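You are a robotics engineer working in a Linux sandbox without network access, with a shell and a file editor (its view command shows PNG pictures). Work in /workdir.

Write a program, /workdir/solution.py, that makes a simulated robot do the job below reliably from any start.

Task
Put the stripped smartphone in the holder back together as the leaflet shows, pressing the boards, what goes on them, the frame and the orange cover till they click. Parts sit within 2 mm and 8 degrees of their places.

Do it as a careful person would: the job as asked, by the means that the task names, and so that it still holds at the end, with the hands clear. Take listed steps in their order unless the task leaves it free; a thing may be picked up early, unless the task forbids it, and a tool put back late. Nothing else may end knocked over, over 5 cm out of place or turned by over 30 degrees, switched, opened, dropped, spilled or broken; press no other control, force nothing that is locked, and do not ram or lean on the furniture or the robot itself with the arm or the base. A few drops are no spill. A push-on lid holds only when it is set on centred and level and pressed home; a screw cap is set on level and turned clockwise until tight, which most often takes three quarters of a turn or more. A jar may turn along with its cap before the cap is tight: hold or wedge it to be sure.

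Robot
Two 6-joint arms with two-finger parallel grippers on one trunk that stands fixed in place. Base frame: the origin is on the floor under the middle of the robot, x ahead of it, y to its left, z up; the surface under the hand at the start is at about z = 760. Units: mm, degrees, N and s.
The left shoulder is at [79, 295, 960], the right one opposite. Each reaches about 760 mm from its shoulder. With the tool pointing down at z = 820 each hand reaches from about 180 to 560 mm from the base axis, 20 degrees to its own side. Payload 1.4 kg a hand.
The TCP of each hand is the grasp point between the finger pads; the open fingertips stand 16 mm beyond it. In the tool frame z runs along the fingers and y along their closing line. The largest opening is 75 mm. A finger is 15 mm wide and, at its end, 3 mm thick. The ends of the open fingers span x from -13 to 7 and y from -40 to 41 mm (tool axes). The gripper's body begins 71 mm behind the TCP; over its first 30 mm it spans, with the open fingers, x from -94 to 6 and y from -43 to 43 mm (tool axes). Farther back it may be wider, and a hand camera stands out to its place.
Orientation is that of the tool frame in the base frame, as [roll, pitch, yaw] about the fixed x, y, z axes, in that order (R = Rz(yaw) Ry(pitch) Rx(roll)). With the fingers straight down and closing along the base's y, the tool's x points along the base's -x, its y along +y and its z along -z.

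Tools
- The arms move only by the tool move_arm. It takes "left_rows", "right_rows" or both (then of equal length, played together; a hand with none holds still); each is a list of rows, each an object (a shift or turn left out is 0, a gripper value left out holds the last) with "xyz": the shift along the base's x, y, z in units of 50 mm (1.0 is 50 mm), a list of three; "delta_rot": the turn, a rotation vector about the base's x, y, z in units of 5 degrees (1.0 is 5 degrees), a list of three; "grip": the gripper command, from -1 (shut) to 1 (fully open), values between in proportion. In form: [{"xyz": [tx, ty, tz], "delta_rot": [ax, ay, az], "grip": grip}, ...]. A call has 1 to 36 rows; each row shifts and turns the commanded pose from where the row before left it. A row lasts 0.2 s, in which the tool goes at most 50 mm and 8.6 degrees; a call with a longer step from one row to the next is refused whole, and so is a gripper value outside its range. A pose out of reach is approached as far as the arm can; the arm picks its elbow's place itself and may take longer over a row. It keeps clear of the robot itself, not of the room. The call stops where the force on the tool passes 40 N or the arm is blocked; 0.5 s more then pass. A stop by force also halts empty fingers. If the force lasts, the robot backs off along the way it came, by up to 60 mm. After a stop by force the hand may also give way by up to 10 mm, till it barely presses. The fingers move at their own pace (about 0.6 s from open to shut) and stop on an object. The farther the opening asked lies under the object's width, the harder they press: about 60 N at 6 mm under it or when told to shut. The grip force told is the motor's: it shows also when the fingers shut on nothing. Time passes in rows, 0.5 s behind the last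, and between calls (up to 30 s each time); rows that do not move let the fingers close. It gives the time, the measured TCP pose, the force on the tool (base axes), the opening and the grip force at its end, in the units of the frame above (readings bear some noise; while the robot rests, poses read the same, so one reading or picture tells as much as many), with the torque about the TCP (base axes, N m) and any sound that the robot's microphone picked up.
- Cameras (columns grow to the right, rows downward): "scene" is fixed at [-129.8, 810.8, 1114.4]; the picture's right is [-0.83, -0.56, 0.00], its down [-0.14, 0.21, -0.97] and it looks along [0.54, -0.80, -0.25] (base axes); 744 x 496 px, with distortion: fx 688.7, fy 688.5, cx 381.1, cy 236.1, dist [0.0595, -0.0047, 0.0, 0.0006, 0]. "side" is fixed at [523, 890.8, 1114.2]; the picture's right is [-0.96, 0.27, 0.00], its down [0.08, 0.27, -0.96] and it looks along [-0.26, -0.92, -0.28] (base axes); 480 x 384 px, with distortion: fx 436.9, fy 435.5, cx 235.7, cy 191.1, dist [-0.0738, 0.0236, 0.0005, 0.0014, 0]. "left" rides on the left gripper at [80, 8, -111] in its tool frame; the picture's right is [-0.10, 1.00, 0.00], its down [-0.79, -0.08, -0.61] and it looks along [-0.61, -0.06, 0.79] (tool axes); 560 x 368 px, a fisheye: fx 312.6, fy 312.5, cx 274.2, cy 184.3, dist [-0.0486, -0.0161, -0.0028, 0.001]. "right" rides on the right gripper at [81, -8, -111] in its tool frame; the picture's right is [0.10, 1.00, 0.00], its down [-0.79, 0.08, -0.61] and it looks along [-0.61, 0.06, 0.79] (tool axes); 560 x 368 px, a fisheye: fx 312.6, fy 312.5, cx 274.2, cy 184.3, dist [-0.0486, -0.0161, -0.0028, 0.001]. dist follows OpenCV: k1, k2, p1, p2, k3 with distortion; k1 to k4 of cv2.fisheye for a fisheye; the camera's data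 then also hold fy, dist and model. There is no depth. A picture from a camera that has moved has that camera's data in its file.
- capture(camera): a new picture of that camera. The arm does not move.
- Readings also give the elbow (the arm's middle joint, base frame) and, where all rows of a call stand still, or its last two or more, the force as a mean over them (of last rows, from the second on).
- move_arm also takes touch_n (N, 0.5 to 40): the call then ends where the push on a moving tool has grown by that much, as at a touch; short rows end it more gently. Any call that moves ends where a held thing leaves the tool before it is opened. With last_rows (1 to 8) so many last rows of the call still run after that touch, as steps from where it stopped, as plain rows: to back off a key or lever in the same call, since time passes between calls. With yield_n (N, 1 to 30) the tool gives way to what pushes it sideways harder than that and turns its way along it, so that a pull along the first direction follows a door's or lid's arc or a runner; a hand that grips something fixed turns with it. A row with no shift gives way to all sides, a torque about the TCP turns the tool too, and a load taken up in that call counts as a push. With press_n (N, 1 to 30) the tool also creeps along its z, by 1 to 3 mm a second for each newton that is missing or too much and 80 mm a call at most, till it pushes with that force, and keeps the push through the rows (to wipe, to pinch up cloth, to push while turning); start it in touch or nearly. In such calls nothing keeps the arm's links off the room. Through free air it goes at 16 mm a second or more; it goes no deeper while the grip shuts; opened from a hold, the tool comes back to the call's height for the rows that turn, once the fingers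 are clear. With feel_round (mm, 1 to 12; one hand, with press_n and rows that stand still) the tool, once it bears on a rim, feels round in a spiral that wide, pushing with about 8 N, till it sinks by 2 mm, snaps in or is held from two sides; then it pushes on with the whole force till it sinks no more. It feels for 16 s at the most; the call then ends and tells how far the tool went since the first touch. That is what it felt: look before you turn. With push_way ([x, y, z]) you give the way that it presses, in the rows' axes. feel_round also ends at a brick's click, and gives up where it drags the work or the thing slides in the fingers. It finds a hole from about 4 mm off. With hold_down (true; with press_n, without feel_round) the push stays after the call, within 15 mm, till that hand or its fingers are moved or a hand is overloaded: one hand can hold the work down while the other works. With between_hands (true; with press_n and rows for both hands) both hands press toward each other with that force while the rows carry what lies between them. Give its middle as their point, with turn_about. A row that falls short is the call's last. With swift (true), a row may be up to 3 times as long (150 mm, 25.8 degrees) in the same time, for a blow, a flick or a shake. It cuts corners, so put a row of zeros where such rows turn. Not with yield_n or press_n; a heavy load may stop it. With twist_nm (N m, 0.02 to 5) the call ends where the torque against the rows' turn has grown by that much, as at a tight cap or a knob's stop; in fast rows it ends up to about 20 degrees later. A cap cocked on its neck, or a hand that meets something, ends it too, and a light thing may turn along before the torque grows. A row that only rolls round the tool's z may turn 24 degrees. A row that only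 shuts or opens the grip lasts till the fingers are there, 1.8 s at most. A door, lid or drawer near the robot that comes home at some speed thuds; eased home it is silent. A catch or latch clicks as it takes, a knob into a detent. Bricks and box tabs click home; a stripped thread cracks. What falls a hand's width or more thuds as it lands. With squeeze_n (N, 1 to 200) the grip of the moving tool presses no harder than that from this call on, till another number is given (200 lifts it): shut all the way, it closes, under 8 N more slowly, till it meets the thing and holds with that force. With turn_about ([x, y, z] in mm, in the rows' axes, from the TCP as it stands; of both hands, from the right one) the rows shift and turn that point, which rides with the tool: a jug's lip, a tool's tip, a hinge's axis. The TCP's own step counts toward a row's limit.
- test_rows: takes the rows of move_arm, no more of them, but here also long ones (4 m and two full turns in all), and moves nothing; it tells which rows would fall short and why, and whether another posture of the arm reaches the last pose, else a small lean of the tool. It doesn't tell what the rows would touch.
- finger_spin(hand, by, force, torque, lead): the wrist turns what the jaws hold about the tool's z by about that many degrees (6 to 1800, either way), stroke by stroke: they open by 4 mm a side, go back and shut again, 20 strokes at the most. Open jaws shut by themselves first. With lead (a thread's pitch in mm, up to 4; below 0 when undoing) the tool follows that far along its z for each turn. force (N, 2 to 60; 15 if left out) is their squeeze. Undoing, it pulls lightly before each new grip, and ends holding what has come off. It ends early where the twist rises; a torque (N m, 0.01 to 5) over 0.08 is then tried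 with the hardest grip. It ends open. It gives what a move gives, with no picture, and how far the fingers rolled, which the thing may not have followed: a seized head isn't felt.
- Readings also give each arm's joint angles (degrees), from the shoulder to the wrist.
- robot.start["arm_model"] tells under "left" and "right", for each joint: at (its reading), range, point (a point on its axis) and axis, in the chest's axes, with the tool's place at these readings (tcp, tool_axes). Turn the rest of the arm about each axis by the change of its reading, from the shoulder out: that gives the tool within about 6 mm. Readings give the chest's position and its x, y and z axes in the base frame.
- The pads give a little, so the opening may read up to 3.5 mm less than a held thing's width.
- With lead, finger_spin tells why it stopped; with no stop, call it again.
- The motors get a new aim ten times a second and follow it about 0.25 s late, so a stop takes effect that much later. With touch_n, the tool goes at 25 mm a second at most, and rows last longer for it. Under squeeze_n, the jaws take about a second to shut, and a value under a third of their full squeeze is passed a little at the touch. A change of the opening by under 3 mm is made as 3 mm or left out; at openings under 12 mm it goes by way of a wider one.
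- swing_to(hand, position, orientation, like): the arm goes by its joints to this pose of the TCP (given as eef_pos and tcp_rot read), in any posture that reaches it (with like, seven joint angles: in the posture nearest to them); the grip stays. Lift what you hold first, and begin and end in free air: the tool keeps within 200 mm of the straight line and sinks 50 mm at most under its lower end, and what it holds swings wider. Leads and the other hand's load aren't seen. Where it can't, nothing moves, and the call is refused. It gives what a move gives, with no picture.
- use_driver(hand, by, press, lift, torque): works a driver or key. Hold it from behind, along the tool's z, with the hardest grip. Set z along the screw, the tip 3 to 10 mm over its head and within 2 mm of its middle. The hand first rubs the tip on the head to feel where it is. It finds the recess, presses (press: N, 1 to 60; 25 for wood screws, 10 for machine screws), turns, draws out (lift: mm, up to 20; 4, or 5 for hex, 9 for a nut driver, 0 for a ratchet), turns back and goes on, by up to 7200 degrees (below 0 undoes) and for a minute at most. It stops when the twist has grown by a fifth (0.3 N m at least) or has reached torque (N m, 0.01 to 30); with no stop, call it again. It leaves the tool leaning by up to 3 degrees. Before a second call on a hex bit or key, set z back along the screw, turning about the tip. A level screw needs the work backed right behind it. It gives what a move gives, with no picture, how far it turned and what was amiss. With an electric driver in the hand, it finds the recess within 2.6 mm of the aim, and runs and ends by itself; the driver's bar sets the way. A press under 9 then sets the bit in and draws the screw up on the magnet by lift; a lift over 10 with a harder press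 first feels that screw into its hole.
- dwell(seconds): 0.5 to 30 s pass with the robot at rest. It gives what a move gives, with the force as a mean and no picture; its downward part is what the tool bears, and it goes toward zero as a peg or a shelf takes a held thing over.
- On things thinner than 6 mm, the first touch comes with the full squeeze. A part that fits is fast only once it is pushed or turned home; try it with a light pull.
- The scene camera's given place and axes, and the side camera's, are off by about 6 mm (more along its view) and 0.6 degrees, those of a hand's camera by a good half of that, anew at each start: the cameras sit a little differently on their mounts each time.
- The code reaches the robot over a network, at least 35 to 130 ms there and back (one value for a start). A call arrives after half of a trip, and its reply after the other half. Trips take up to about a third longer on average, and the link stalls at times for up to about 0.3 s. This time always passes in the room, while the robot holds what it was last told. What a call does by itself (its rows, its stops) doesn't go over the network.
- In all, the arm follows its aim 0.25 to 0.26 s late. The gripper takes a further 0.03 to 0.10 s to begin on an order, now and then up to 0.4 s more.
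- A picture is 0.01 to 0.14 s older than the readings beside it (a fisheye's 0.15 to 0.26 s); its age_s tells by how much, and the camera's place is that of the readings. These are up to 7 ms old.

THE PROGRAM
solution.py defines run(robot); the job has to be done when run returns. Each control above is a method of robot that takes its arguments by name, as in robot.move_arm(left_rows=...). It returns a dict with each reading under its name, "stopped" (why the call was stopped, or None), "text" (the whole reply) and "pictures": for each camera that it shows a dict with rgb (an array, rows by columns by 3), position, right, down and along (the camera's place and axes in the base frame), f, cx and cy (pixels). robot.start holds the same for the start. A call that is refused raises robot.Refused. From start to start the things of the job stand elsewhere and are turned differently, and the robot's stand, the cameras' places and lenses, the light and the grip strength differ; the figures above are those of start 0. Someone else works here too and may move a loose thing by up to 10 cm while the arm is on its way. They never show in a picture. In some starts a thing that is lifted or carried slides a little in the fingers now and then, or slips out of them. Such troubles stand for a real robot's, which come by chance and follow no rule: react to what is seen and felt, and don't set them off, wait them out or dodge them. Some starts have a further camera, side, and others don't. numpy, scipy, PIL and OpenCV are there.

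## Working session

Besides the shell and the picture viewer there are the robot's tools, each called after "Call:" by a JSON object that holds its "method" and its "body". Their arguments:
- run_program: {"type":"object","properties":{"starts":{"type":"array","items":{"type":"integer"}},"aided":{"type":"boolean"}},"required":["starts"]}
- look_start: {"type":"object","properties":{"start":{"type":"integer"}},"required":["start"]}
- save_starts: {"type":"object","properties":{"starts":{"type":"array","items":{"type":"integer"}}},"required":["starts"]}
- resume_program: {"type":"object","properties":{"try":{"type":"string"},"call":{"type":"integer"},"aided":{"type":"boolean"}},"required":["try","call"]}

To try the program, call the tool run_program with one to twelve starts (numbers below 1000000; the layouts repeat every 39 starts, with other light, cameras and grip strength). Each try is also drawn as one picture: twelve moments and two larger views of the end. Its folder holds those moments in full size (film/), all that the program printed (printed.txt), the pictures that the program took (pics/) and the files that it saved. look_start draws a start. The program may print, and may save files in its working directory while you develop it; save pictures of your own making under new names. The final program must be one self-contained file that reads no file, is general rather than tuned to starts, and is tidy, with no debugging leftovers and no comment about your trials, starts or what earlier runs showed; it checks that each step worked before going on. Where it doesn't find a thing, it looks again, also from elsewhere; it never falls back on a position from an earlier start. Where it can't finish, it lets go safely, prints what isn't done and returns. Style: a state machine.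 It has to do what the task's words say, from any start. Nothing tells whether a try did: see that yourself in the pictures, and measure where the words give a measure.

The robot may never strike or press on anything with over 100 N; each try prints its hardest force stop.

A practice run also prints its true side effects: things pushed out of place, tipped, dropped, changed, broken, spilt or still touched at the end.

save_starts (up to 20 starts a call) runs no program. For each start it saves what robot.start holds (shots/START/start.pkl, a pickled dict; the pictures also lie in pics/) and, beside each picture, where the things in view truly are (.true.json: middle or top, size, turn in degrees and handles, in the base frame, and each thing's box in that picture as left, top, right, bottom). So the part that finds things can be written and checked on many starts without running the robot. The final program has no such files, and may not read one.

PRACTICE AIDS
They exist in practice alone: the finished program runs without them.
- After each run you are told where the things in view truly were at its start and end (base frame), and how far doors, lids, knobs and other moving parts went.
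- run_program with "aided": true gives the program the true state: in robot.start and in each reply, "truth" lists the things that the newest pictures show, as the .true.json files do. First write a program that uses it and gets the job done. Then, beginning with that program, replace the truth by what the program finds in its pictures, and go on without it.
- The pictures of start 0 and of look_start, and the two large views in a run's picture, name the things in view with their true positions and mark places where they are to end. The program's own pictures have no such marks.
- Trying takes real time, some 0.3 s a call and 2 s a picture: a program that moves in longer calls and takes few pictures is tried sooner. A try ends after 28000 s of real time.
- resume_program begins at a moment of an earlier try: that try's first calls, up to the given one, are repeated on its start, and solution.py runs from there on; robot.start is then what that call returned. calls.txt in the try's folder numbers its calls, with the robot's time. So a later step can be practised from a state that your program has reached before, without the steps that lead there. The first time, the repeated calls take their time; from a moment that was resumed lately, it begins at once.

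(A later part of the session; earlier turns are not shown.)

```bash
cd /workdir/dev; cat src/60_plan.py; cat ed.py; cat aid.py
```

```text
# ---------------------------------------------------------------- what lies where

def block(x0, x1, y0, y1, z0, z1):
    return np.array([[x0, y0, z0], [x1, y1, z1]], float)


GROUND = np.array([block(*MAT, -20, 0), block(TABLE_EDGE, 600, -900, 900, -40, TABLE_Z)])
HOLDER_BLOCKS = np.array([block(-HOLDER[0], HOLDER[0], -HOLDER[1], HOLDER[1], 0, HOLDER[2]), KNOB_CORNERS[[0, -1]],
                          block(-29.5, 29.5, -70, 70, 0, FLOOR_Z), *[block(*jaw, 0, JAW_Z) for jaw in JAWS]])


class Bench:
    """What is known of the parts' places."""

    def __init__(self):
        self.parts = make_parts()
        self.poses = {}
        self.stands = {}        # where parts were found on their stands
        self.headings = Counter()
        self.seated = []
        self.holder = np.eye(4)

    def seat(self, part):
        return (self.seat(part.on) if part.on else self.holder) @ part.seat

    def note(self, part, placed):
        if part.on_stand:       # it is laid out the way round in which it goes in, which may not show
            last = self.headings[part]
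            placed = min((placed @ symmetry for symmetry in part.turns()), key=lambda p: abs(heading(turn("z", -last) @ p)))
            self.headings[part] = heading(placed)
        if on_stand(part, placed):
            self.stands[part] = placed
        self.poses[part] = placed

    def obstacles(self, without, near):
        """The things about a place that the fingers may meet."""
        things = [(np.eye(4), GROUND), (self.holder, HOLDER_BLOCKS)]
        things += [(placed, part.stand[None]) for part, placed in self.stands.items()]
        things += [(placed, part.blocks + np.array([[-2], [2]]) * (part.tumbles and on_stand(part, placed)))     # a touch would fell it
                   for part, placed in self.poses.items() if part is not without]
        reach = 75 + without.radius / 2
        return things[:2] + [(placed, blocks) for placed, blocks in things[2:]
                             if np.linalg.norm(placed[:2, 3] - near[:2]) < np.abs(blocks[..., :2]).max() + reach]


# ---------------------------------------------------------------- planning

CORNERS = np.array([(1, 1), (1, -1), (-1, 1), (-1, -1)], float)
HOVER = 22.0


def entry(part, way, raised=0):
    """A part's pose over its seat, tipped so that one corner dips in a little way off its own corner of the seat.

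    Its far side may be raised by some degrees, which lets the hand lean out to a seat that is far off.
    """
    if part.guide is Guide.POCKET:
        tilt = np.clip(1.1 / (2 * part.half - part.shortfall), np.minimum(2.6 * DEG, 1.6 / part.half), 8 * DEG)
    else:
        tilt = np.array([4.0, 0.9]) * DEG * (part.guide is Guide.LID)
    tilt[0] = raised * DEG or tilt[0]
    corner = way * part.half
    tipped = pose(from_vector(np.array([-way[1] * tilt[1], way[0] * tilt[0], 0])))
    return shift(*(corner - way * part.shortfall)) @ tipped @ shift(*-corner)


def sits_well(part, off):
    """Whether a part that is off its seat by this twist lies in its pocket."""
    limits = [1.3, 1.3, 0.9, *[min(7, 90 / part.radius) * DEG] * 2, (6 if part.symmetry <= 4 else 180) * DEG]
    return bool(np.all(np.abs(off) < limits))


def strain(q):
    """How badly a posture suits fine work."""
    if q is None or q[2] < 16 * DEG:
        return math.inf
    return (max(0, 60 - q[2] / DEG) / 16) ** 2 + (max(0, abs(q[4] / DEG - 90) - 60) / 8) ** 2


@dataclass
class Hold:
    """An arm's way to hold a part."""
    arm: Arm
    grasp: Grasp
    cost: float
    ways: list = None       # the corners by which it can then go into its seat, best first
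    raised: float = 0.0     # the far side of the part as it goes in
    turned: np.ndarray = None       # the pose of the part as it is to be picked
    opening: float = 0.0
    laid: np.ndarray = None     # the part's pose where it is let go, if it is not to go to its seat
    settled: np.ndarray = None      # and after that

    @property
    def kind(self):
        return self.arm.name, self.grasp.grip.axis, self.grasp.bearing, round(self.grasp.lean / 10)


class Planner:
    """Chooses how to get one part to its seat, if need be by way of other places on the mat."""

    def __init__(self, bench, arms, part):
        self.bench, self.arms, self.part = bench, arms, part
        self.failures = Counter()
        self.holds = self.seat_holds(0) or sorted(self.seat_holds(7) + self.seat_holds(10), key=lambda hold: hold.cost)

    def seat_holds(self, raised):
        """The holds with which the part can be put into its seat, best first."""
        part, goal, holds = self.part, self.bench.seat(self.part), []
        things = [] if part.long else self.bench.obstacles(part, goal[:3, 3])[2:]      # long ones lie over the rest
        loose = [(self.bench.seat(other), other.blocks) for other in self.bench.seated if other.small and not other.clicks]
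        for grasp, arm in itertools.product(upright_grasps(part), self.arms):
            width = grasp.grip.width
            hand = goal @ (entry(part, CORNERS[-1], raised) if raised else np.eye(4)) @ grasp.hand
            q = arm.reach(hand, width + 4)
            if strain(q) == math.inf or arm.reach(shift(z=part.rim + 10) @ hand, width + 4, q) is None:
                continue
            room = gap_to(apply(hand, finger_points(width + 3)), things)
            ways = []
            for way in CORNERS[2:] if raised else CORNERS:
                tipped = shift(z=0.8) @ goal @ entry(part, way, raised)
                cost = strain(arm.reach(shift(z=part.rim + 3) @ tipped @ grasp.hand, width, q))
                if cost < math.inf:
                    gap = min(gap_to(apply(tipped @ grasp.hand, finger_points(width)), things),
                              gap_to(apply(tipped, part.skirt), things) + 0.7)
                    fingers = apply(shift(z=-1.8) @ tipped @ grasp.hand, finger_points(width))      # it may ride up in them
                    cost += 2 * max(0, 1.5 - gap) + 2.5 * max(0, 2.5 - gap_to(fingers, loose)) * (not part.long)
                    ways.append((cost, len(ways), way))
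            ways = sorted(ways)[:2] + [w for w in sorted(ways)[2:] if w[0] < min(ways)[0] + 2]
            if ways and room > -1:
                cost = grasp.cost + abs(grasp.lean) / 25 + strain(q) / 2 + np.mean([w[0] for w in ways[:2]])
                cost += 2 * max(0, 1 - room) + 2 * (len(ways) < 2) + raised / 3
                cost += 1.5 * max(0, 3 - gap_to(apply(hand, finger_points(width + 3)), loose)) * (not part.long)
                slid = apply(hand, finger_points(width)) + np.outer((-1.8, 1.8), goal[:3, 1 - grasp.grip.axis])[:, None]
                cost += 6 * (gap_to(np.vstack(slid), things) < 0.3)     # a wedged finger would lift the phone
                holds.append(Hold(arm, grasp, cost, [w[2] for w in ways], raised))
        return sorted(holds, key=lambda hold: hold.cost)

    def widest(self, grasp):
        """How much wider than the part the fingers can open at its seat before they meet a neighbour."""
        hand, spares = self.bench.seat(self.part) @ grasp.hand, (9, 7, 5, 3.5, 2.5)
        things = [] if self.part.long else self.bench.obstacles(self.part, hand[:3, 3])[2:]
        gaps = [gap_to(apply(hand, finger_points(grasp.grip.width + spare)), things) for spare in spares]
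        return next(spare for spare, gap in zip(spares, gaps) if gap > min(1.5, gaps[-1] - 0.1))

    def blame(self, hold):
        """Makes a hold that has failed, and those like it, dearer."""
        self.failures[hold.kind] += 1
        self.holds = sorted((replace(h, cost=h.cost + 1.5 * (h.kind == hold.kind)) for h in self.holds), key=lambda h: h.cost)

    def pick_cost(self, hold, placed, things=None):
        """What it costs to take the part as it lies with a hold, and how wide to open for it."""
        hand, width = placed @ hold.grasp.hand, hold.grasp.grip.width
        q = hold.arm.reach(hand, width + 10)
        if strain(q) == math.inf or hold.arm.reach(shift(z=HOVER) @ hand, width + 10, q) is None:
            return math.inf, 0
        things, best = things or self.bench.obstacles(self.part, placed[:3, 3]), (math.inf, 0)
        gap_shut = gap_to(apply(hand, finger_points(width)), things)
        for spare in (10, 7, 4):
            opening = min(width + spare, FULL_OPENING)
            gap = min(gap_to(apply(hand, finger_points(opening)), things), gap_shut)
            cost = strain(q) + (10 - spare) / 4 + 1.5 * max(0, 1.4 - gap) + 8 * (gap < 0.2)
            best = min(best, (cost if gap > -0.5 else math.inf, opening))
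            if gap >= min(1.4, gap_shut):
                break
        top = apply(placed, self.part.middle) + 2 * UP
        sight = top + np.outer(np.arange(4, 40, 4), unit(apply(hand, hold.arm.mount[:3, 3]) - top))
        hidden = self.part.small and best[0] < math.inf and gap_to(sight, things) < 1.5
        return best[0] + 3 * hidden, best[1]

    def picks(self, holds, placed, margin=0.0):
        """Those of these sorted holds that take the part as it lies, best first, down to a margin behind the best."""
        things, picks, least = self.bench.obstacles(self.part, placed[:3, 3]), [], math.inf
        for hold in holds:
            if hold.cost > least + margin:
                break
            for symmetry in [np.eye(4)] if self.part.on_stand or hold.grasp.laying else self.part.turns():
                cost, opening = self.pick_cost(hold, placed @ symmetry, things)
                if cost < math.inf:
                    picks.append(replace(hold, cost=hold.cost + cost, turned=placed @ symmetry, opening=opening))
                    least = min(least, picks[-1].cost)
        return sorted(picks, key=lambda pick: pick.cost)

    def moves(self, placed):
        """Holds for laying the part down elsewhere, each with the quarter turns that it leaves to do."""
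        moves, up = [], tuple(np.round(placed[2, :3], 2))
        for grasp, arm in itertools.product(moving_grasps(self.part, up, over_holder(placed[:3, 3])), self.arms):
            hold = Hold(arm, grasp, grasp.cost)
            left = quarter_turns(hand_pose((0, 0, 0), 0, grasp.laying[1]) @ inverse(grasp.hand))
            moves.append((replace(hold, cost=hold.cost + 1.5 * self.failures[hold.kind]), left))
        return sorted(moves, key=lambda move: move[0].cost)

    def prospect(self, placed):
        """What it costs to go on from a pose."""
        turns = quarter_turns(placed)
        holds = [hold for hold, left in self.moves(placed) if left < turns] if turns else self.holds[:16]
        picks = self.picks(holds, placed)
        return 20 * turns + (picks[0].cost if picks else 16)

    def free_places(self):
        """Handy places on the mat with room for the part: for either arm, and for both."""
        part, places = self.part, []
        grid = np.array(list(itertools.product(range(-170, 60, 20), range(-300, 301, 20), [3])), float)
        room = np.array([min(over_mat(at) + 6, gap_to(at[None], self.bench.obstacles(part, at)[1:])) for at in grid])
        cramped = np.where(room < min(part.half) + 12, math.inf, np.maximum(0, part.radius + 22 - room) * (4 if part.small else 2))
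        spans = [np.abs(np.linalg.norm((grid - arm.shoulder)[:, :2], axis=1) - 380) for arm in self.arms]
        for costs in (np.max(spans, axis=0), *spans):
            costs = costs + cramped + 0.1 * np.abs(grid[:, 1])
            for _ in range(2):
                for place in places:
                    costs[np.linalg.norm(grid - place, axis=1) < 45] = math.inf
                if costs.min() < math.inf:
                    places.append(grid[costs.argmin()])
        return places

    def lay_down(self, picks):
        """The best of these holds and places for laying the part down, or None."""
        part, best, prospects = self.part, None, {}
        for index, place in enumerate(self.free_places()):
            things = self.bench.obstacles(part, place)
            for pick, bearing in itertools.product(picks, range(0, 360, 30)):
                laid, settled = (resting(part, hand_pose((0, 0, 0), bearing, lean) @ inverse(pick.grasp.hand), place, 0.0)
                                 for lean in pick.grasp.laying or [pick.grasp.lean] * 2)
                key = index, tuple(np.round(settled[:3, :3], 1).flat)
                if best and pick.cost + prospects.get(key, -8) > best.cost:
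                    continue
                outline = apply(settled, part.skirt[::3])
                if over_mat(outline).min() < 2 or gap_to(outline, things[1:]) < 5:
                    continue
                cost, opening = self.pick_cost(pick, laid, things)
                if cost < math.inf:
                    if key not in prospects:
                        prospects[key] = self.prospect(settled)
                    cost += pick.cost + prospects[key]
                    if not best or cost < best.cost:
                        best = replace(pick, cost=cost, laid=laid, settled=settled)
        return best

    def next_move(self, aside=False):
        """How to pick the part where it lies, and where to take it; None if there is no way."""
        placed = self.bench.poses[self.part]
        level = placed[2, 2] > math.cos((7 if self.part.small else 10) * DEG)
        direct = self.picks(self.holds, placed)[:1] if level and not aside else []
        if direct and direct[0].cost < self.holds[0].cost + 3.5:
            return direct[0]
        moves, picks = self.moves(placed), []
        for turns in range(3):
            found = self.picks([hold for hold, left in moves if left == turns], placed, 4)
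            picks += list({pick.kind: pick for pick in found[::-1]}.values())[::-1][:6]
        staged = self.lay_down(picks)
        if direct and (not staged or direct[0].cost < staged.cost + 7):
            return direct[0]
        return staged

    def press_pose(self, placed):
        """The arm, and the pose of its hand, for pressing the part with the fingertips."""
        part, options = self.part, []
        things = [] if part.shell else self.bench.obstacles(part, placed[:3, 3])[2:]
        top = max(s.z[1] for s in part.shapes if s.solid and s.covers(np.array([part.press_at + [0, part.press_opening / 2]]), 1)[0])
        for arm, bearing, lean in itertools.product(self.arms, (0, 180) if part.press_opening else range(0, 360, 30),
                                                    (-15, 0, 10, 20, 30, 38)):
            point = TIP + [np.sign(lean) * TIP_HALF, 0, 0]
            hand = placed @ hand_pose((*part.press_at, top), bearing, lean) @ shift(*-point)
            q = arm.reach(shift(z=8) @ hand, part.press_opening)
            if strain(q) < math.inf:
                gap = gap_to(apply(hand, finger_points(part.press_opening)), things)
                cost = strain(q) + abs(lean) / 25 + 2 * max(0, 1.5 - gap) + np.ptp(q - arm.q) / 4
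                options.append((cost, len(options), arm, hand, point))
        if not options:
            raise Trouble("no hand reaches the part to press it")
        return min(options)[2:]


def viewpoints(arms, point, height):
    """Postures from which a hand's camera sees a point well, each with its cost and the way to the camera."""
    found = []
    for arm, swing, lean in itertools.product(arms, (0, -35, 35, -70, 70, -100, 100), (-20, 0, 15, 30, 40)):
        out = point - arm.shoulder
        hand = hand_pose(point, math.atan2(out[1], out[0]) / DEG + swing, lean) @ shift(-10, 0, -48)
        hand = shift(z=max(0, height + 14 - apply(hand, tip_corners(FULL_OPENING))[:, 2].min())) @ hand
        q = arm.reach(hand)
        eye = apply(hand, arm.mount[:3, 3])
        if strain(q) < math.inf and arm.from_stand(np.linspace(point, eye, 12)) > 0:
            sight = unit(eye - point)
            over_edge = max(0, over_mat(point + sight) - over_mat(point)) * (over_mat(point) < 0)
            found.append((strain(q) / 8 + np.abs(q - arm.q).max() / 2 + 4 * max(0, 0.7 - sight[2]) + 7 * over_edge, arm, q, sight))
    return found
def sub(f,a,b):
    import glob
    f=glob.glob(f'/workdir/dev/src/{f}*')[0];s=open(f).read();assert s.count(a)==1,(f,s.count(a),a);open(f,'w').write(s.replace(a,b))
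def cut(f,a,b,new=''):
    """replace from marker a up to (not including) marker b"""
    import glob
    f=glob.glob(f'/workdir/dev/src/{f}*')[0];s=open(f).read();assert s.count(a)==1,(f,s.count(a),a);i=s.index(a);j=s.index(b,i+1) if b else len(s);open(f,'w').write(s[:i]+new+s[j:])
"""dev: Job with a chosen subset of parts and true poses in place of the first survey"""
from pre import *
from t_plan import true_pose
import traceback
class Aided(Job):
    only=None;cheat=True;limit=2400;most=6
    @property
    def due(s):
        if s.robot.t>s.limit: return None
        return next((p for p in s.bench.parts if p not in s.bench.seated and p not in s.skipped and (s.only is None or p.name.split()[0] in s.only)),None)
    skipped=()
    def setback(s,then):
        if s.part and s.setbacks[s.part]>=s.most and not s.arm.gripped and 'board' not in s.part.name:
            P('SKIP',s.part.name);s.skipped+=(s.part,);s.arm.lift(10) if apply(s.arm.hand,TIP)[2]<45 else 0;return State.NEXT
        return Job.setback(s,then)
    def survey(s):
        if s.surveys or not s.cheat: return Job.survey(s)
        s.surveys=1;TR=truth(devrun.startno())
        for p in s.bench.parts:
            q,tilt=true_pose(p,TR)
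            if tilt>60: q=resting(p,q@turn('x',90 if tilt<130 else 180),q[:2,3],q[2,3])
            elif tilt>2: q=resting(p,q,q[:2,3],None)
            s.bench.note(p,q)
        s.doubtful={p for p,q in s.bench.poses.items() if q[2,2]<.999};return State.NEXT
def go(robot,cls=None,**kw):
    job=(cls or Aided)(devrun.Rec(robot));job.__dict__.update(kw)
    try: job.run()
    except Exception: P(traceback.format_exc());print('CRASH',traceback.format_exc()[-300:])
    P('END t',job.robot.t,'cpu',time.process_time(),'setbacks',{p and p.name:n for p,n in job.setbacks.items() if n});flush()
class Odd(Aided):
    cheat=False
    def __init__(s,robot):
        Aided.__init__(s,robot);TR=truth(devrun.startno());s.only=[]
        for p in s.bench.parts:
            t=[t for n,t in TR.items() if n.endswith(p.name)][0]
            if t['tilt']>9 or p.small and (over_mat(t['w'])<7 or t['tilt']>2): s.only.append(p.name.split()[0])
        P('ODD',s.only)
    def insert(s):
        s.skipped+=(s.part,);P('DONE',s.part.name);s.hold=replace(s.hold,laid=None);return State.LAY_DOWN
```

```bash
cd /workdir/dev; grep -n "def " src/35_find.py src/30_view.py; sed -n '/^def compare/,/^def search/p' src/35_find.py; sed -n '/^def find_on_phone/,$p' src/35_find.py; cat src/20_shapes.py | sed -n 1,109p
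```

```text
src/35_find.py:5:def over_mat(points):
src/35_find.py:11:def over_holder(point, margin=0.0):
src/35_find.py:18:    def __init__(self, part, placed, eye, project, margin):
src/35_find.py:30:    def painted(self, values, blur):
src/35_find.py:41:def compare(view, seen, part, placed, shifts, backdrop=Backdrop.BENCH):
src/35_find.py:70:    def spots(where):
src/35_find.py:95:    def __init__(self, sights):
src/35_find.py:108:    def peaks(self, scores, least, apart, count):
src/35_find.py:116:    def specks(self, count):
src/35_find.py:123:    def likely_lies(self, part):
src/35_find.py:140:def levels_at(part, place, reach):
src/35_find.py:147:def resting(part, facing, place, level):
src/35_find.py:167:def sights_of(views, hidden):
src/35_find.py:172:def best_sights(sights, part, place, count=3):
src/35_find.py:178:def search(sights, part, around, reach, bearings, swing, facing, level, hopeless=-math.inf):
src/35_find.py:210:def search_lies(sights, part, place, bearing, least, prejudice):
src/35_find.py:224:def silhouette(part, placed):
src/35_find.py:229:def on_stand(part, placed):
src/35_find.py:236:def take_stock(views, parts, hidden, shunned, rounds, near=None):
src/35_find.py:270:def fit_part(views, part, start, information, reaches=(3, 2, 1.5), expected=None):
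src/35_find.py:275:def lying(placed, rise, tilt):
src/35_find.py:281:def lies_flat(placed):
src/35_find.py:285:def lies_plainly(part, placed):
src/35_find.py:290:def fit_lying(views, part, start):
src/35_find.py:299:def resemblance(views, part, placed):
src/35_find.py:305:def best_fit(views, part, expected, information, nudges):
src/35_find.py:313:def blur(view, point):
src/35_find.py:319:def evidence_on_phone(views, part, placed, shifts=np.zeros((1, 3))):
src/35_find.py:324:def find_on_phone(views, part, expected, reach=9.0):
src/30_view.py:9:def tint(shades):
src/30_view.py:16:def likeness(change, spread):
src/30_view.py:22:def average(image, weight, reach, otherwise):
src/30_view.py:31:def fisheye_rays(shape, fx, fy, cx, cy, *dist):
src/30_view.py:43:    def __init__(self, picture):
src/30_view.py:56:    def ceiling(self):
src/30_view.py:71:    def shades(self):
src/30_view.py:75:    def tints(self):
src/30_view.py:79:    def bare(self):
src/30_view.py:102:    def usual(self):
src/30_view.py:110:    def mat(self):
src/30_view.py:114:    def bench(self):
src/30_view.py:118:    def area(self, plane, bounds):
src/30_view.py:126:    def behind(self, solids):
src/30_view.py:135:    def eye(self):
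src/30_view.py:138:    def lens(self, points):
src/30_view.py:152:    def pixels(self, points):
src/30_view.py:155:    def shows(self, pixels, seen=None):
src/30_view.py:161:    def colours(self, pixels, image=None):
src/30_view.py:167:    def plan(self, x, y, z):
src/30_view.py:172:    def hide_hand(self, mount, margin, cargo=()):
src/30_view.py:185:def find_edges(view, placed, edges, reach):
src/30_view.py:230:def fit_edges(sights, start, information, reaches, expected=None):
src/30_view.py:248:def blueness(colours):
src/30_view.py:256:def find_mat(views):
src/30_view.py:278:def find_bench(view):
def compare(view, seen, part, placed, shifts, backdrop=Backdrop.BENCH):
    """The evidence in a view for a part at a pose moved by each of these shifts, and how much of it is seen.

    It is the mean log odds of its pixels against their showing the backdrop; without one, their mean likeness.
    On the bench, pixels close round it that don't look like the bench speak against it.
    """
    middle, on_bench = apply(placed, part.middle), backdrop is Backdrop.BENCH
    centre = view.pixels(middle + np.pad(shifts, ((1, 0), (0, 3 - shifts.shape[1]))))
    scale = view.focal[0] / np.linalg.norm(middle - view.eye)
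    drawing = Drawing(part, placed, view.eye, view.pixels, round(3 * scale) + 2)
    columns, rows = (start + np.arange(size) for start, size in zip(drawing.corner, drawing.size))
    bare, plain = view.bare if on_bench else (np.full_like(view.shades, 0.7), None)
    ground, ceiling, mat = (layer.take(rows, 0, mode="clip").take(columns, 1, mode="clip") for layer in (bare, view.ceiling, view.mat))
    lit = np.clip((part.normals @ placed[2, :3] - 0.15) / 0.7, 0, 1)[:, None]
    shine = part.looks[:, 3:]
    aside = 0.19 - 0.12 * shine + (0.13 + 0.14 * shine) * cv2.mean(ground)[:3]      # the light on upright faces
    doubt = lit * (0.13 + 0.12 * shine) + (1 - lit) * 0.35 + 0.6 * lit * (1 - lit)
    image = drawing.painted(np.hstack([part.looks[:, :3] * (lit + (1 - lit) * aside), 0 * lit + 1, doubt]), 0.9)
    if over_mat(apply(placed, part.corners)).max() < 1 and over_mat(middle + unit(view.eye - middle)) > over_mat(middle):
        image *= ~mat[..., None]      # it lies behind the mat's edge
    share = image[..., 3:4]
    expected = tint(np.minimum(image[..., :3] + (1 - share) * ground, ceiling))
    slope = cv2.magnitude(*(cv2.Sobel(expected, -1, *way, ksize=1) for way in ((1, 0), (0, 1))))
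    spread = cv2.magnitude((image[..., 4:] + 0.15 * (1 - share)) * np.float32([1, 0.2, 0.14]), 0.3 * slope)
    stride = 1 + int(math.sqrt(share.sum() / 250))
    chosen = (rows[:, None] % stride == 0) & (columns % stride == 0)
    inner = chosen & (share[..., 0] > (0.4 if on_bench else 0.8))
    offsets = np.rint(centre[1:] - centre[0]).astype(int)

    def spots(where):
        v, u = np.nonzero(where)
        return np.ravel_multi_index((rows[v] + offsets[:, 1:], columns[u] + offsets[:, :1]), seen.shape, "clip")

    at = spots(inner)
    change, spread = view.tints.reshape(-1, 3).take(at, 0) - expected[inner], spread[inner]
    shown, count, clutter = seen.take(at), max(inner.sum(), 1), 0
    if backdrop is Backdrop.PHONE:      # the hand shades the phone, and the phone shines
        spread = spread * np.float32([1.5, 1, 1])
        like = 0.45 * np.log(0.1 + likeness(change, spread) / spread.prod(1) / (150 + view.usual.take(at)))
    elif on_bench:
        like = 0.45 * np.log(0.1 + likeness(change, spread) / spread.prod(1) / (150 + 3000 * plain.take(at)))
        outside = cv2.distanceTransform(np.uint8(share < 0.3), cv2.DIST_L2, 3)
        about = spots(chosen & (outside > 1.5) & (outside < 1.5 + 2.5 * scale))
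        clutter = (1.0 if part.small else 0.4) * (seen.take(about) * np.maximum(1 - 3 * plain.take(about), 0)).sum(1)
    else:
        like = likeness(change, spread)
    return ((shown * like).sum(1) - clutter) / count, shown.sum(1) / count


class Chart:
    """The whole bench from straight above, pieced together from many views."""

    CELL, ORIGIN, HEIGHT = 2.0, np.array([-226.0, -380.0]), 4.0

    def __init__(self, sights):
        x, y = np.arange(self.ORIGIN[0], 104, self.CELL), np.arange(self.ORIGIN[1], -self.ORIGIN[1], self.CELL)
        grid = np.stack(np.broadcast_arrays(x[:, None], y[None], self.HEIGHT), -1)
        total, mixed = 1e-9, 0.0
        for view, seen in sights:
            pixels = view.pixels(grid)
            layers = view.colours(pixels, np.dstack([view.tints, view.ceiling, 1 - view.bare[1]]).astype(np.float32))
            weight = view.colours(pixels, np.float32(seen)) * (200 / np.linalg.norm(grid - view.eye, axis=2)[..., None]) ** 6
            total, mixed = total + weight, mixed + weight * layers
        self.seen = total[..., 0] > 0.002
        mixed = np.float32(mixed / total)
        self.tints, self.ceiling, self.strange = mixed[..., :3], mixed[..., 3:6], mixed[..., 6] * self.seen

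    def peaks(self, scores, least, apart, count):
        """The cells with the highest scores."""
        scores, cells = scores.copy(), []
        while len(cells) < count and scores.max() > least:
            cells.append(np.unravel_index(scores.argmax(), scores.shape))
            cv2.circle(scores, tuple(map(int, cells[-1][::-1])), round(apart / self.CELL), -1.0, -1)
        return cells

    def specks(self, count):
        """Where something small may lie."""
        smooth = cv2.GaussianBlur(self.strange, (0, 0), 4 / self.CELL)
        xx, xy, yy = (cv2.Sobel(smooth, -1, *order, ksize=3) for order in ((2, 0), (1, 1), (0, 2)))
        roundness = -(xx + yy) / 2 - 0.8 * np.hypot((xx - yy) / 2, xy)
        return [self.ORIGIN + self.CELL * np.array(cell) for cell in self.peaks(roundness, 0.035, 9, count)]

    def likely_lies(self, part):
        """Where a large part may lie, and at which bearings."""
        paints, scores = {paint for paint in part.paints if paint}, []
        likes = [likeness(self.tints - tint(np.minimum(paint.rgb, self.ceiling)), (0.3, 0.06, 0.045)) for paint in paints]
        layers = [np.float32(self.seen * (2 * like + self.strange - 1.5)) for like in likes] + [-0.5 * self.strange]
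        bearings = np.arange(0, 360 / part.symmetry, 12)
        for bearing in bearings:
            drawing = Drawing(part, turn("z", bearing), 1e5 * UP, lambda points: points[:, 1::-1] / self.CELL, 4)
            masks = [drawing.painted(np.equal(part.paints, paint)[:, None], 0.3) for paint in paints]
            outside = cv2.distanceTransform(np.uint8(sum(masks) < 0.3), cv2.DIST_L2, 3)
            score = sum(cv2.filter2D(layer, -1, mask, anchor=(-drawing.corner).tolist(), borderType=cv2.BORDER_CONSTANT)
                        for layer, mask in zip(layers, masks + [np.float32((outside > 1.5) & (outside < 3.5))]))
            scores.append(score / np.sum(masks))
        return [(self.ORIGIN + self.CELL * np.array(cell), bearings[np.argmax(scores, 0)[cell]])
                for cell in self.peaks(np.max(scores, 0), -0.3, 0.7 * part.radius, 3)]


def levels_at(part, place, reach):
    """The heights of what may bear a part near a place; None stands for leaning on the mat's edge."""
    depth = over_mat(np.asarray(place))
    return ([0.0] * int(depth > -reach) + [TABLE_Z] * int(depth < reach - min(part.half))
            + [None] * int(-part.radius - reach < depth < reach) + [STAND_Z] * int(part.on_stand and depth > 0))


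def resting(part, facing, place, level):
    """The pose of a part with this rotation whose middle is over a place."""
    rotation, corners = facing[:3, :3], part.corners - part.middle
    if level is None:
        beyond = np.array([MAT[0] - place[0], place[0] - MAT[1], MAT[2] - place[1], place[1] - MAT[3]])
        outward = np.array([[-1, 0, 0], [1, 0, 0], [0, -1, 0], [0, 1, 0]])[beyond.argmax()]
        extent, thickness, tilt = (corners @ rotation.T @ outward).max(), (corners @ rotation[2]).max(), 0.0
        for _ in range(4):
            tilt = min(50 * DEG, math.atan2(-TABLE_Z, beyond.max() + extent * math.cos(tilt) - thickness * math.sin(tilt)))
        rotation, level = spin(np.cross(UP, outward), tilt) @ rotation, TABLE_Z
    return shift(place[0], place[1], level - (corners @ rotation[2]).min()) @ pose(rotation) @ shift(*-part.middle)


@dataclass
class Find:
    score: float
    pose: np.ndarray
    level: float


def sights_of(views, hidden):
    """Each view with the pixels in which it shows the bench, and not one of these things."""
    return [(view, view.free & view.bench & ~view.behind(hidden)) for view in views]


def best_sights(sights, part, place, count=3):
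    ring = np.array([[place[0] + x, place[1] + y, 3.0] for x, y in itertools.product(np.linspace(-0.6, 0.6, 3) * part.radius, repeat=2)])
    merits = [view.shows(view.pixels(ring), seen).mean() * (200 / np.linalg.norm(view.eye - ring[4])) ** 2 for view, seen in sights]
    return [sights[i] for i in np.argsort(merits)[::-1][:count] if merits[i] > 0.25 * max(merits) > 0]


def search(sights, part, around, reach, bearings, swing, facing, level, hopeless=-math.inf):
def find_on_phone(views, part, expected, reach=9.0):
    """A part that lies as expected on the phone, or within reach of there and a little higher; gives its pose and a score."""
    step, swing = np.clip(min(part.half) / 3, 1.3, 3), min(15, 120 / part.radius)
    spread = step * np.arange(-(reach // step), reach // step + 1)
    shifts = np.array(list(itertools.product(spread, spread, (0, 1.2, 2.4, 4))))
    bearings = [bearing for bearing in swing * np.arange(-3, 4) if -180 < bearing * part.symmetry <= 180]
    poses = [expected @ turn("z", bearing) for bearing in bearings]
    scores = np.array([evidence_on_phone(views, part, placed, shifts) for placed in poses])
    starts = [expected]
    for _ in range(3):
        i, j = np.unravel_index(scores.argmax(), scores.shape)
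        starts.append(shift(*shifts[j]) @ poses[i])
        scores[max(i - 1, 0):i + 2, np.linalg.norm(shifts - shifts[j], axis=1) < 1.5 * step] = -math.inf
    fits = [fit_part(views, part, start, certainty(1.5, min(8, 100 / part.radius)), (3, 2, 1.5, 1.5)) for start in starts]
    fits.append(fit_part(views, part, expected, certainty((0.3, 0.3, 0.05), (0.1, 0.1, min(2, 15 / part.radius))), (2, 1.5, 1.5)))
    scores = np.array([evidence_on_phone(views, part, fit.pose)[0] + fit.share for fit in fits])
    favoured = scores[-1] + (0.22 if part.small else 0.08) * (not part.clicks) > scores.max()      # a free fit always matches a little better
    log("  fits", scores, tw(inverse(expected) @ fits[scores.argmax()].pose))  # dev
    return fits[-1 if favoured else scores.argmax()].pose, scores.max()


# ---------------------------------------------------------------- edge models
# An edge model has a row for each sample point: place, direction, the way into the face that it
# bounds, the colour step expected on entering that face (zero: any), and the normals of the two
# faces that meet there.

UP = np.array([0.0, 0.0, 1.0])
ANY = (0, 0, 0)
BLUE, YELLOW, DARK, WOOD = np.array([[45, 130, 160], [200, 160, 40], [65, 65, 68], [150, 115, 50.0]])


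def edge(a, b, inward, step=ANY, faces=(UP, UP), gap=2.0, trim=1.0):
    a, b = np.array(a, float), np.array(b, float)
    length = np.linalg.norm(b - a)
    trim = min(trim, length / 3)
    along = np.linspace(trim, length - trim, max(2, round((length - 2 * trim) / gap) + 1))
    rest = np.concatenate([unit(b - a), inward, unit(step), *faces])
    return np.hstack([a + along[:, None] * unit(b - a), np.tile(rest, (len(along), 1))])


def outline(x0, x1, y0, y1, z, step=ANY, gap=2.0, trim=1.0):
    """The four edges of a level rectangle."""
    more = dict(step=step, gap=gap, trim=trim)
    return np.vstack([edge((x0, y0, z), (x0, y1, z), (1, 0, 0), **more),
                      edge((x1, y0, z), (x1, y1, z), (-1, 0, 0), **more),
                      edge((x0, y0, z), (x1, y0, z), (0, 1, 0), **more),
                      edge((x0, y1, z), (x1, y1, z), (0, -1, 0), **more)])


def moved(edges, m):
    vectors = edges.reshape(-1, 6, 3).copy()
    vectors[:, [0, 1, 2, 4, 5]] = vectors[:, [0, 1, 2, 4, 5]] @ m[:3, :3].T
    vectors[:, 0] += m[:3, 3]
    return vectors.reshape(-1, 18)


# ---------------------------------------------------------------- the bench
# The mat frame has its origin on the mat under the holder's middle, x away from the robot,
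# y along the phone towards its camera end and z up.

TABLE_Z, TABLE_EDGE, STAND_Z = -6.0, -220.0, 6.8
MAT = (-190.2, 79.9, -330.8, 330.8)
JAWS = [(30.9, 35.95, -21.25, 21.25), (-35.95, -30.9, -21.25, 21.25),
        (-16.3, 16.3, 71.5, 76.53), (-16.3, 16.3, -76.53, -71.5)]
JAW_Z = 19.3
HOLDER = (39.92, 88.0, 15.58)
FLOOR_Z = 19.5
TRAVEL_Z = 68.0
MAT_HEIGHT = 760 - TABLE_Z       # over the floor, roughly
STAND_FRONT, STAND_TOP, PILLAR = 167.0, 855.0, 85.0     # the robot's stand and the radius of a shoulder on it
LEAFLET_FOOT, LEAFLET_NORMAL, LEAFLET_SPAN = np.array([83.0, 0, -3]), np.array([-0.866, 0, 0.5]), (-170, 260)
HOLDER_CORNERS = np.array([[x * sx, y * sy, z] for sx, sy in itertools.product((-1, 1), (-1, -0.3, 0.3, 1))
                           for x, y, z in ((41, 89, 0), (41, 89, 16), (36, 77, 22))])
KNOB_CORNERS = np.array(list(itertools.product((-10, 10), (-112, -88), (0, 19))), float)
BENCH_AREA, WOOD_AREA = ((shift(z=TABLE_Z), (x, 200, -450, 450)) for x in (TABLE_EDGE, -30))
MAT_AREA, HOLDER_AREA = (np.eye(4), MAT), (shift(z=FLOOR_Z), (-34, 34, -76, 76))
LEAFLET_AREAS = [(shift(LEAFLET_FOOT[0]) @ turn("y", -tilt), (-2, 400, LEAFLET_SPAN[0] - 4, LEAFLET_SPAN[1] + 4)) for tilt in (0, 60)]


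def bench_edges():
    x, y, z = HOLDER
    x0, x1, y0, y1 = MAT
    rows = [outline(*jaw, JAW_Z, YELLOW - DARK, gap=1.5) for jaw in JAWS]
    for inward, a, b in (((-1, 0, 0), (x, -y, z), (x, y, z)), ((0, 1, 0), (-x, -y, z), (x, -y, z)),
                         ((0, -1, 0), (-x, y, z), (x, y, z))):
        rows.append(edge(a, b, inward, DARK - BLUE, (np.array(inward),) * 2, gap=3.0, trim=3.0))
    for inward, a, b, beyond in (((-1, 0, 0), (x1, y0, 0), (x1, y1, 0), WOOD),
                                 ((1, 0, 0), (x0, y0, 0), (x0, y1, 0), DARK),
                                 ((0, 1, 0), (x0, y0, 0), (x1, y0, 0), DARK),
                                 ((0, -1, 0), (x0, y1, 0), (x1, y1, 0), DARK)):
        rows.append(edge(a, b, inward, BLUE - beyond, gap=7.0, trim=15.0))
    return np.vstack(rows)


BENCH_EDGES = bench_edges()

# ---------------------------------------------------------------- the hand
# In the tool frame the straight side of the fingers faces the camera (+x), and they flare out
# on the other side.

TIP_Z, TIP_HALF, TIP_THICK = 15.9, 6.0, 2.7
TIP = np.array([0, 0, TIP_Z])
FULL_OPENING = 75.0
WRIST, WRIST_LINK = np.array([-44, 0, -166.3]), 74.0      # where the last two axes meet, and how far behind the one before lies
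HAND_HULL = np.array([[x, y, z] for x, z, half in ((6, -58, 55), (-94, -60, 55), (-98, -130, 45), (-90, -200, 50),
                                                   (0, -200, 50), (102, -110, 24), (82, -92, 24))
                      for y in (-half, half)])
FINGER_SECTIONS = [(TIP_Z, -TIP_HALF, TIP_THICK), (1, -18, 5.2), (-12.3, -30, 7.5), (-28, -48, 14), (-45, -70, 21),
                   (-60, -90, 23)]      # z, the flared side's x, thickness


def finger_corners(opening, side):
    return np.array([[x, side * (opening / 2 + y), z] for z, back, thick in FINGER_SECTIONS
                     for x in (TIP_HALF, back) for y in (0, thick)])


def finger_edges(opening):
    rows = []
    for side in (-1, 1):
        inner_tip, outer_tip, knee, root, back_tip, flare = (np.array([
            [5.7, 0, 14.75], [6.06, 2.69, 15.44], [6.18, 7.51, -12.28], [6.26, 21.08, -45], [-6.18, -0.1, 13.95],
            [-30.9, 0.78, -14]]) + [0, opening / 2, 0]) * [1, side, 1]
        front, inner = np.eye(3)[0], np.array([0, -side, 0])
        for a, b, inward, face in ((outer_tip, knee, inner, front), (knee, root, inner, front),
                                   (inner_tip, outer_tip, -UP, front), (inner_tip, back_tip, -UP, inner),
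                                   (back_tip, flare, front, inner)):
            rows.append(edge(a, b, inward, (-0.4, -1, -1), (face, face), gap=1.6, trim=1.5))
    return np.vstack(rows)
```

```bash
cd /workdir/dev; sed -n '/^def fit_part/,/^def find_on_phone/p' src/35_find.py; cat vs.py zv.py; cat t_plan.py; cat pre.py
```

```text
def fit_part(views, part, start, information, reaches=(3, 2, 1.5), expected=None):
    sights = [(view, part.edges_from(apply(inverse(start), view.eye))) for view in views]
    return fit_edges(sights, start, information, reaches, expected)


def lying(placed, rise, tilt):
    """Information matrix of a part that lies on something, with its height and tilt known so well."""
    to_outer = np.kron(np.eye(2), placed[:3, :3])
    return to_outer.T @ certainty((2, 2, rise), (tilt, tilt, 8)) @ to_outer


def lies_flat(placed):
    return np.abs(placed[2, :3]).max() > math.cos(1.5 * DEG)


def lies_plainly(part, placed):
    """Upright and, if it is small, clear of the mat's edge."""
    return placed[2, 2] > math.cos(1.5 * DEG) and (not part.small or over_mat(placed[:3, 3]) > 6)


def fit_lying(views, part, start):
    """The pose of a part on the bench, from a rough one."""
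    if not lies_flat(start):
        return fit_part(views, part, start, lying(start, 1.2, 8 if part.small else 3), (4, 3, 2, 1.5)).pose
    flat = fit_part(views, part, start, lying(start, 0.03, 0.05))
    free = flat if part.small else fit_part(views, part, flat.pose, lying(start, 2, 3), (6, 4, 2.5, 1.5))
    return free.pose if free.matched > 1.15 * flat.matched + 5 else flat.pose


def resemblance(views, part, placed):
    """From 0 to 1: how well the pictures' colours match those of a part at a pose."""
    like, seen = np.sum([compare(view, view.free, part, placed, np.zeros((1, 2)), Backdrop.ANYTHING) for view in views], axis=0)[:, 0]
    return like / (seen + 1e-6)


def best_fit(views, part, expected, information, nudges):
    """The best of several edge fits, begun at these shifts from where a part is expected."""
    fits = [fit_part(views, part, expected @ shift(*nudge), information, (2.5, 1.5, 1.5), expected) for nudge in nudges]
    for fit in fits:
        fit.resemblance = resemblance(views, part, fit.pose)
    return max(fits, key=lambda f: (f.share + 0.1) * (f.resemblance + 0.1) * (1 - 0.01 * apart(expected, f.pose)[0] ** 2))


def blur(view, point):
    """How much less surely a view tells a point's x and y than a steep one does."""
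    sight = unit(view.eye - point)
    return 1 + max(0.0, 0.7 / sight[2] - 1) * np.abs(unit(sight[:2]))


def evidence_on_phone(views, part, placed, shifts=np.zeros((1, 3))):
    scores, shares = np.sum([compare(view, view.free, part, placed, shifts, Backdrop.PHONE) for view in views], axis=0)
    return scores / np.maximum(shares, 0.8)


def find_on_phone(views, part, expected, reach=9.0):
"""vs.py RUN n n .. [RUN n ..]: the middle of the views with these call numbers"""
from pre import *
from mont import mont
ims=[];full='-f' in sys.argv
for a in sys.argv[1:]:
    if a=='-f': continue
    if 'start' in a: V={v.n:v for v in loadviews(a)};continue
    im=V[int(a)].rgb;im=cv2.resize(im,None,fx=.8,fy=.8,interpolation=cv2.INTER_AREA) if full else cv2.resize(im[95:275,160:385],None,fx=2,fy=2,interpolation=cv2.INTER_CUBIC)
    im=np.clip(im*1.3,0,255).astype(np.uint8);cv2.putText(im,a,(2,13),0,.5,(255,255,0),1);ims.append(im)
mont(ims,4)
"""zv.py RUN n..: holder region with the seated outline of the chassis drawn in"""
from pre import *
from mont import mont
ims=[]
for a in sys.argv[1:]:
    if 'start' in a: V={v.n:v for v in loadviews(a)};continue
    v=V[int(a)];im=cv2.resize(np.clip(v.rgb*1.4,0,255).astype(np.uint8),None,fx=2.2,fy=2.2,interpolation=cv2.INTER_CUBIC)
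    pts=np.vstack([Shape((59.5,140.5),(0,0),None,corner=9).rim(4)[0]]);pts=np.column_stack([pts,np.full(len(pts),21.6)])
    for P_,c in ((pts,(255,0,255)),(BENCH_EDGES[::3,:3],(0,255,0))):
        for x,y in v.pixels(P_): cv2.circle(im,(int(x*2.2+.6),int(y*2.2+.6)),1,c,-1)
    im=im[:480,:900];cv2.putText(im,a,(2,13),0,.5,(255,255,0),1);ims.append(im)
mont(ims,2)
from pre import *
from cam import O
def true_pose(part,TR):
    t=[t for n,t in TR.items() if n.endswith(part.name)][0]
    z=6.8 if part.on_stand else t['foot_top_z'][0]-766
    return shift(*t['w'][:2],z)@turn('z',t['yaw']+90),t['tilt']
FLIP=-1 if '-f' in sys.argv else 1
sys.argv=[a for a in sys.argv if a!='-f']
def stub(s):
    st=pickle.load(open(f'/workdir/shots/{s}/start.pkl','rb'))
    arms=[Arm(devrun.Stub(st),n,Counter()) for n in('left','right')]
    for a in arms:a.base=inverse(shift(O[s][0]-15,O[s][1]-135,766))
    b=Bench();TR=truth(s)
    for p in b.parts:
        q,tilt=true_pose(p,TR)
        if tilt>60: q=resting(p,q@turn('y',FLIP*90 if tilt<130 else 180),q[:2,3],TABLE_Z)
        elif tilt>2: q=resting(p,q,q[:2,3],None)
        b.note(p,q)
    return arms,b
d=lambda h:h and (*h.kind,round(float(h.cost),1),h.opening)+(() if h.laid is None else('->',*h.settled[:2,3].round().tolist(),round(heading(h.settled)),quarter_turns(h.settled)))
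if __name__=='__main__':
  for s in map(int,sys.argv[1:]):
    arms,b=stub(s);print('start',s,O[s]);T=time.time()
    for p in b.parts:
        t=time.time();pl=Planner(b,arms,p);out=[]
        for k in range(5):
            h=pl.next_move();out.append(d(h))
            if not h or h.laid is None: break
            b.note(p,h.settled)
        if len(out)>1 or not h or h.cost>3: print(f'  {p.name:18}',len(pl.holds),*out,round(time.time()-t,1))
        b.poses[p]=b.seat(p)
    print('  time',round(time.time()-T))
import sys; sys.path.insert(0,'/workdir/dev')
import devrun,pickle,time
from truth import truth
S=devrun.load(); globals().update({k:v for k,v in S.__dict__.items() if not k.startswith('__')})
np.set_printoptions(precision=2,suppress=True,linewidth=200)
_f={}
def P(*a):
    if 'log' not in _f: _f['log']=open('log.txt','w')
    print(*[round(x,2) if isinstance(x,float) else x for x in a],file=_f['log'],flush=True)
def tw(m): return to_twist(m)*[1,1,1,57.3,57.3,57.3]
OUT=[]
def flush(n=0):
    if 'v' not in _f: _f['v']=open('views2.pkl','wb')
    while len(OUT)>n: v=OUT.pop(0);pickle.dump({k:x for k,x in v.__dict__.items() if k not in('tints','fit','free','bare','shades','ceiling','mat','bench','usual')}|{'free':np.packbits(v.free),'share':v.fit.share,'matched':v.fit.matched},_f['v'])
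    _f['v'].flush()
def keep(v,job):
    v.tag=(job.arm.name,job.part and job.part.name);v.n=getattr(v,'n',job.robot.n);v.held=job.held if job.arm.gripped else None;v.mount=job.arm.mount;OUT.append(v);flush(3)
    if v.fit.share<.45: P('  (bench share',v.fit.share,v.fit.matched,'call',v.n,')')
S.log,S.keep,S.tw,S.time,S.DEV_CHECK=P,keep,tw,time,False
def loadviews(run):
    f=open(f'/workdir/runs/{run}/views2.pkl','rb');out=[]
    while True:
        try: d=pickle.load(f)
        except EOFError: return out
        v=View.__new__(View);v.__dict__.update({k:x for k,x in d.items() if k not in('mat','bench','bare')});v.free=np.unpackbits(v.free).reshape(v.rgb.shape[:2])>0;out.append(v)
```

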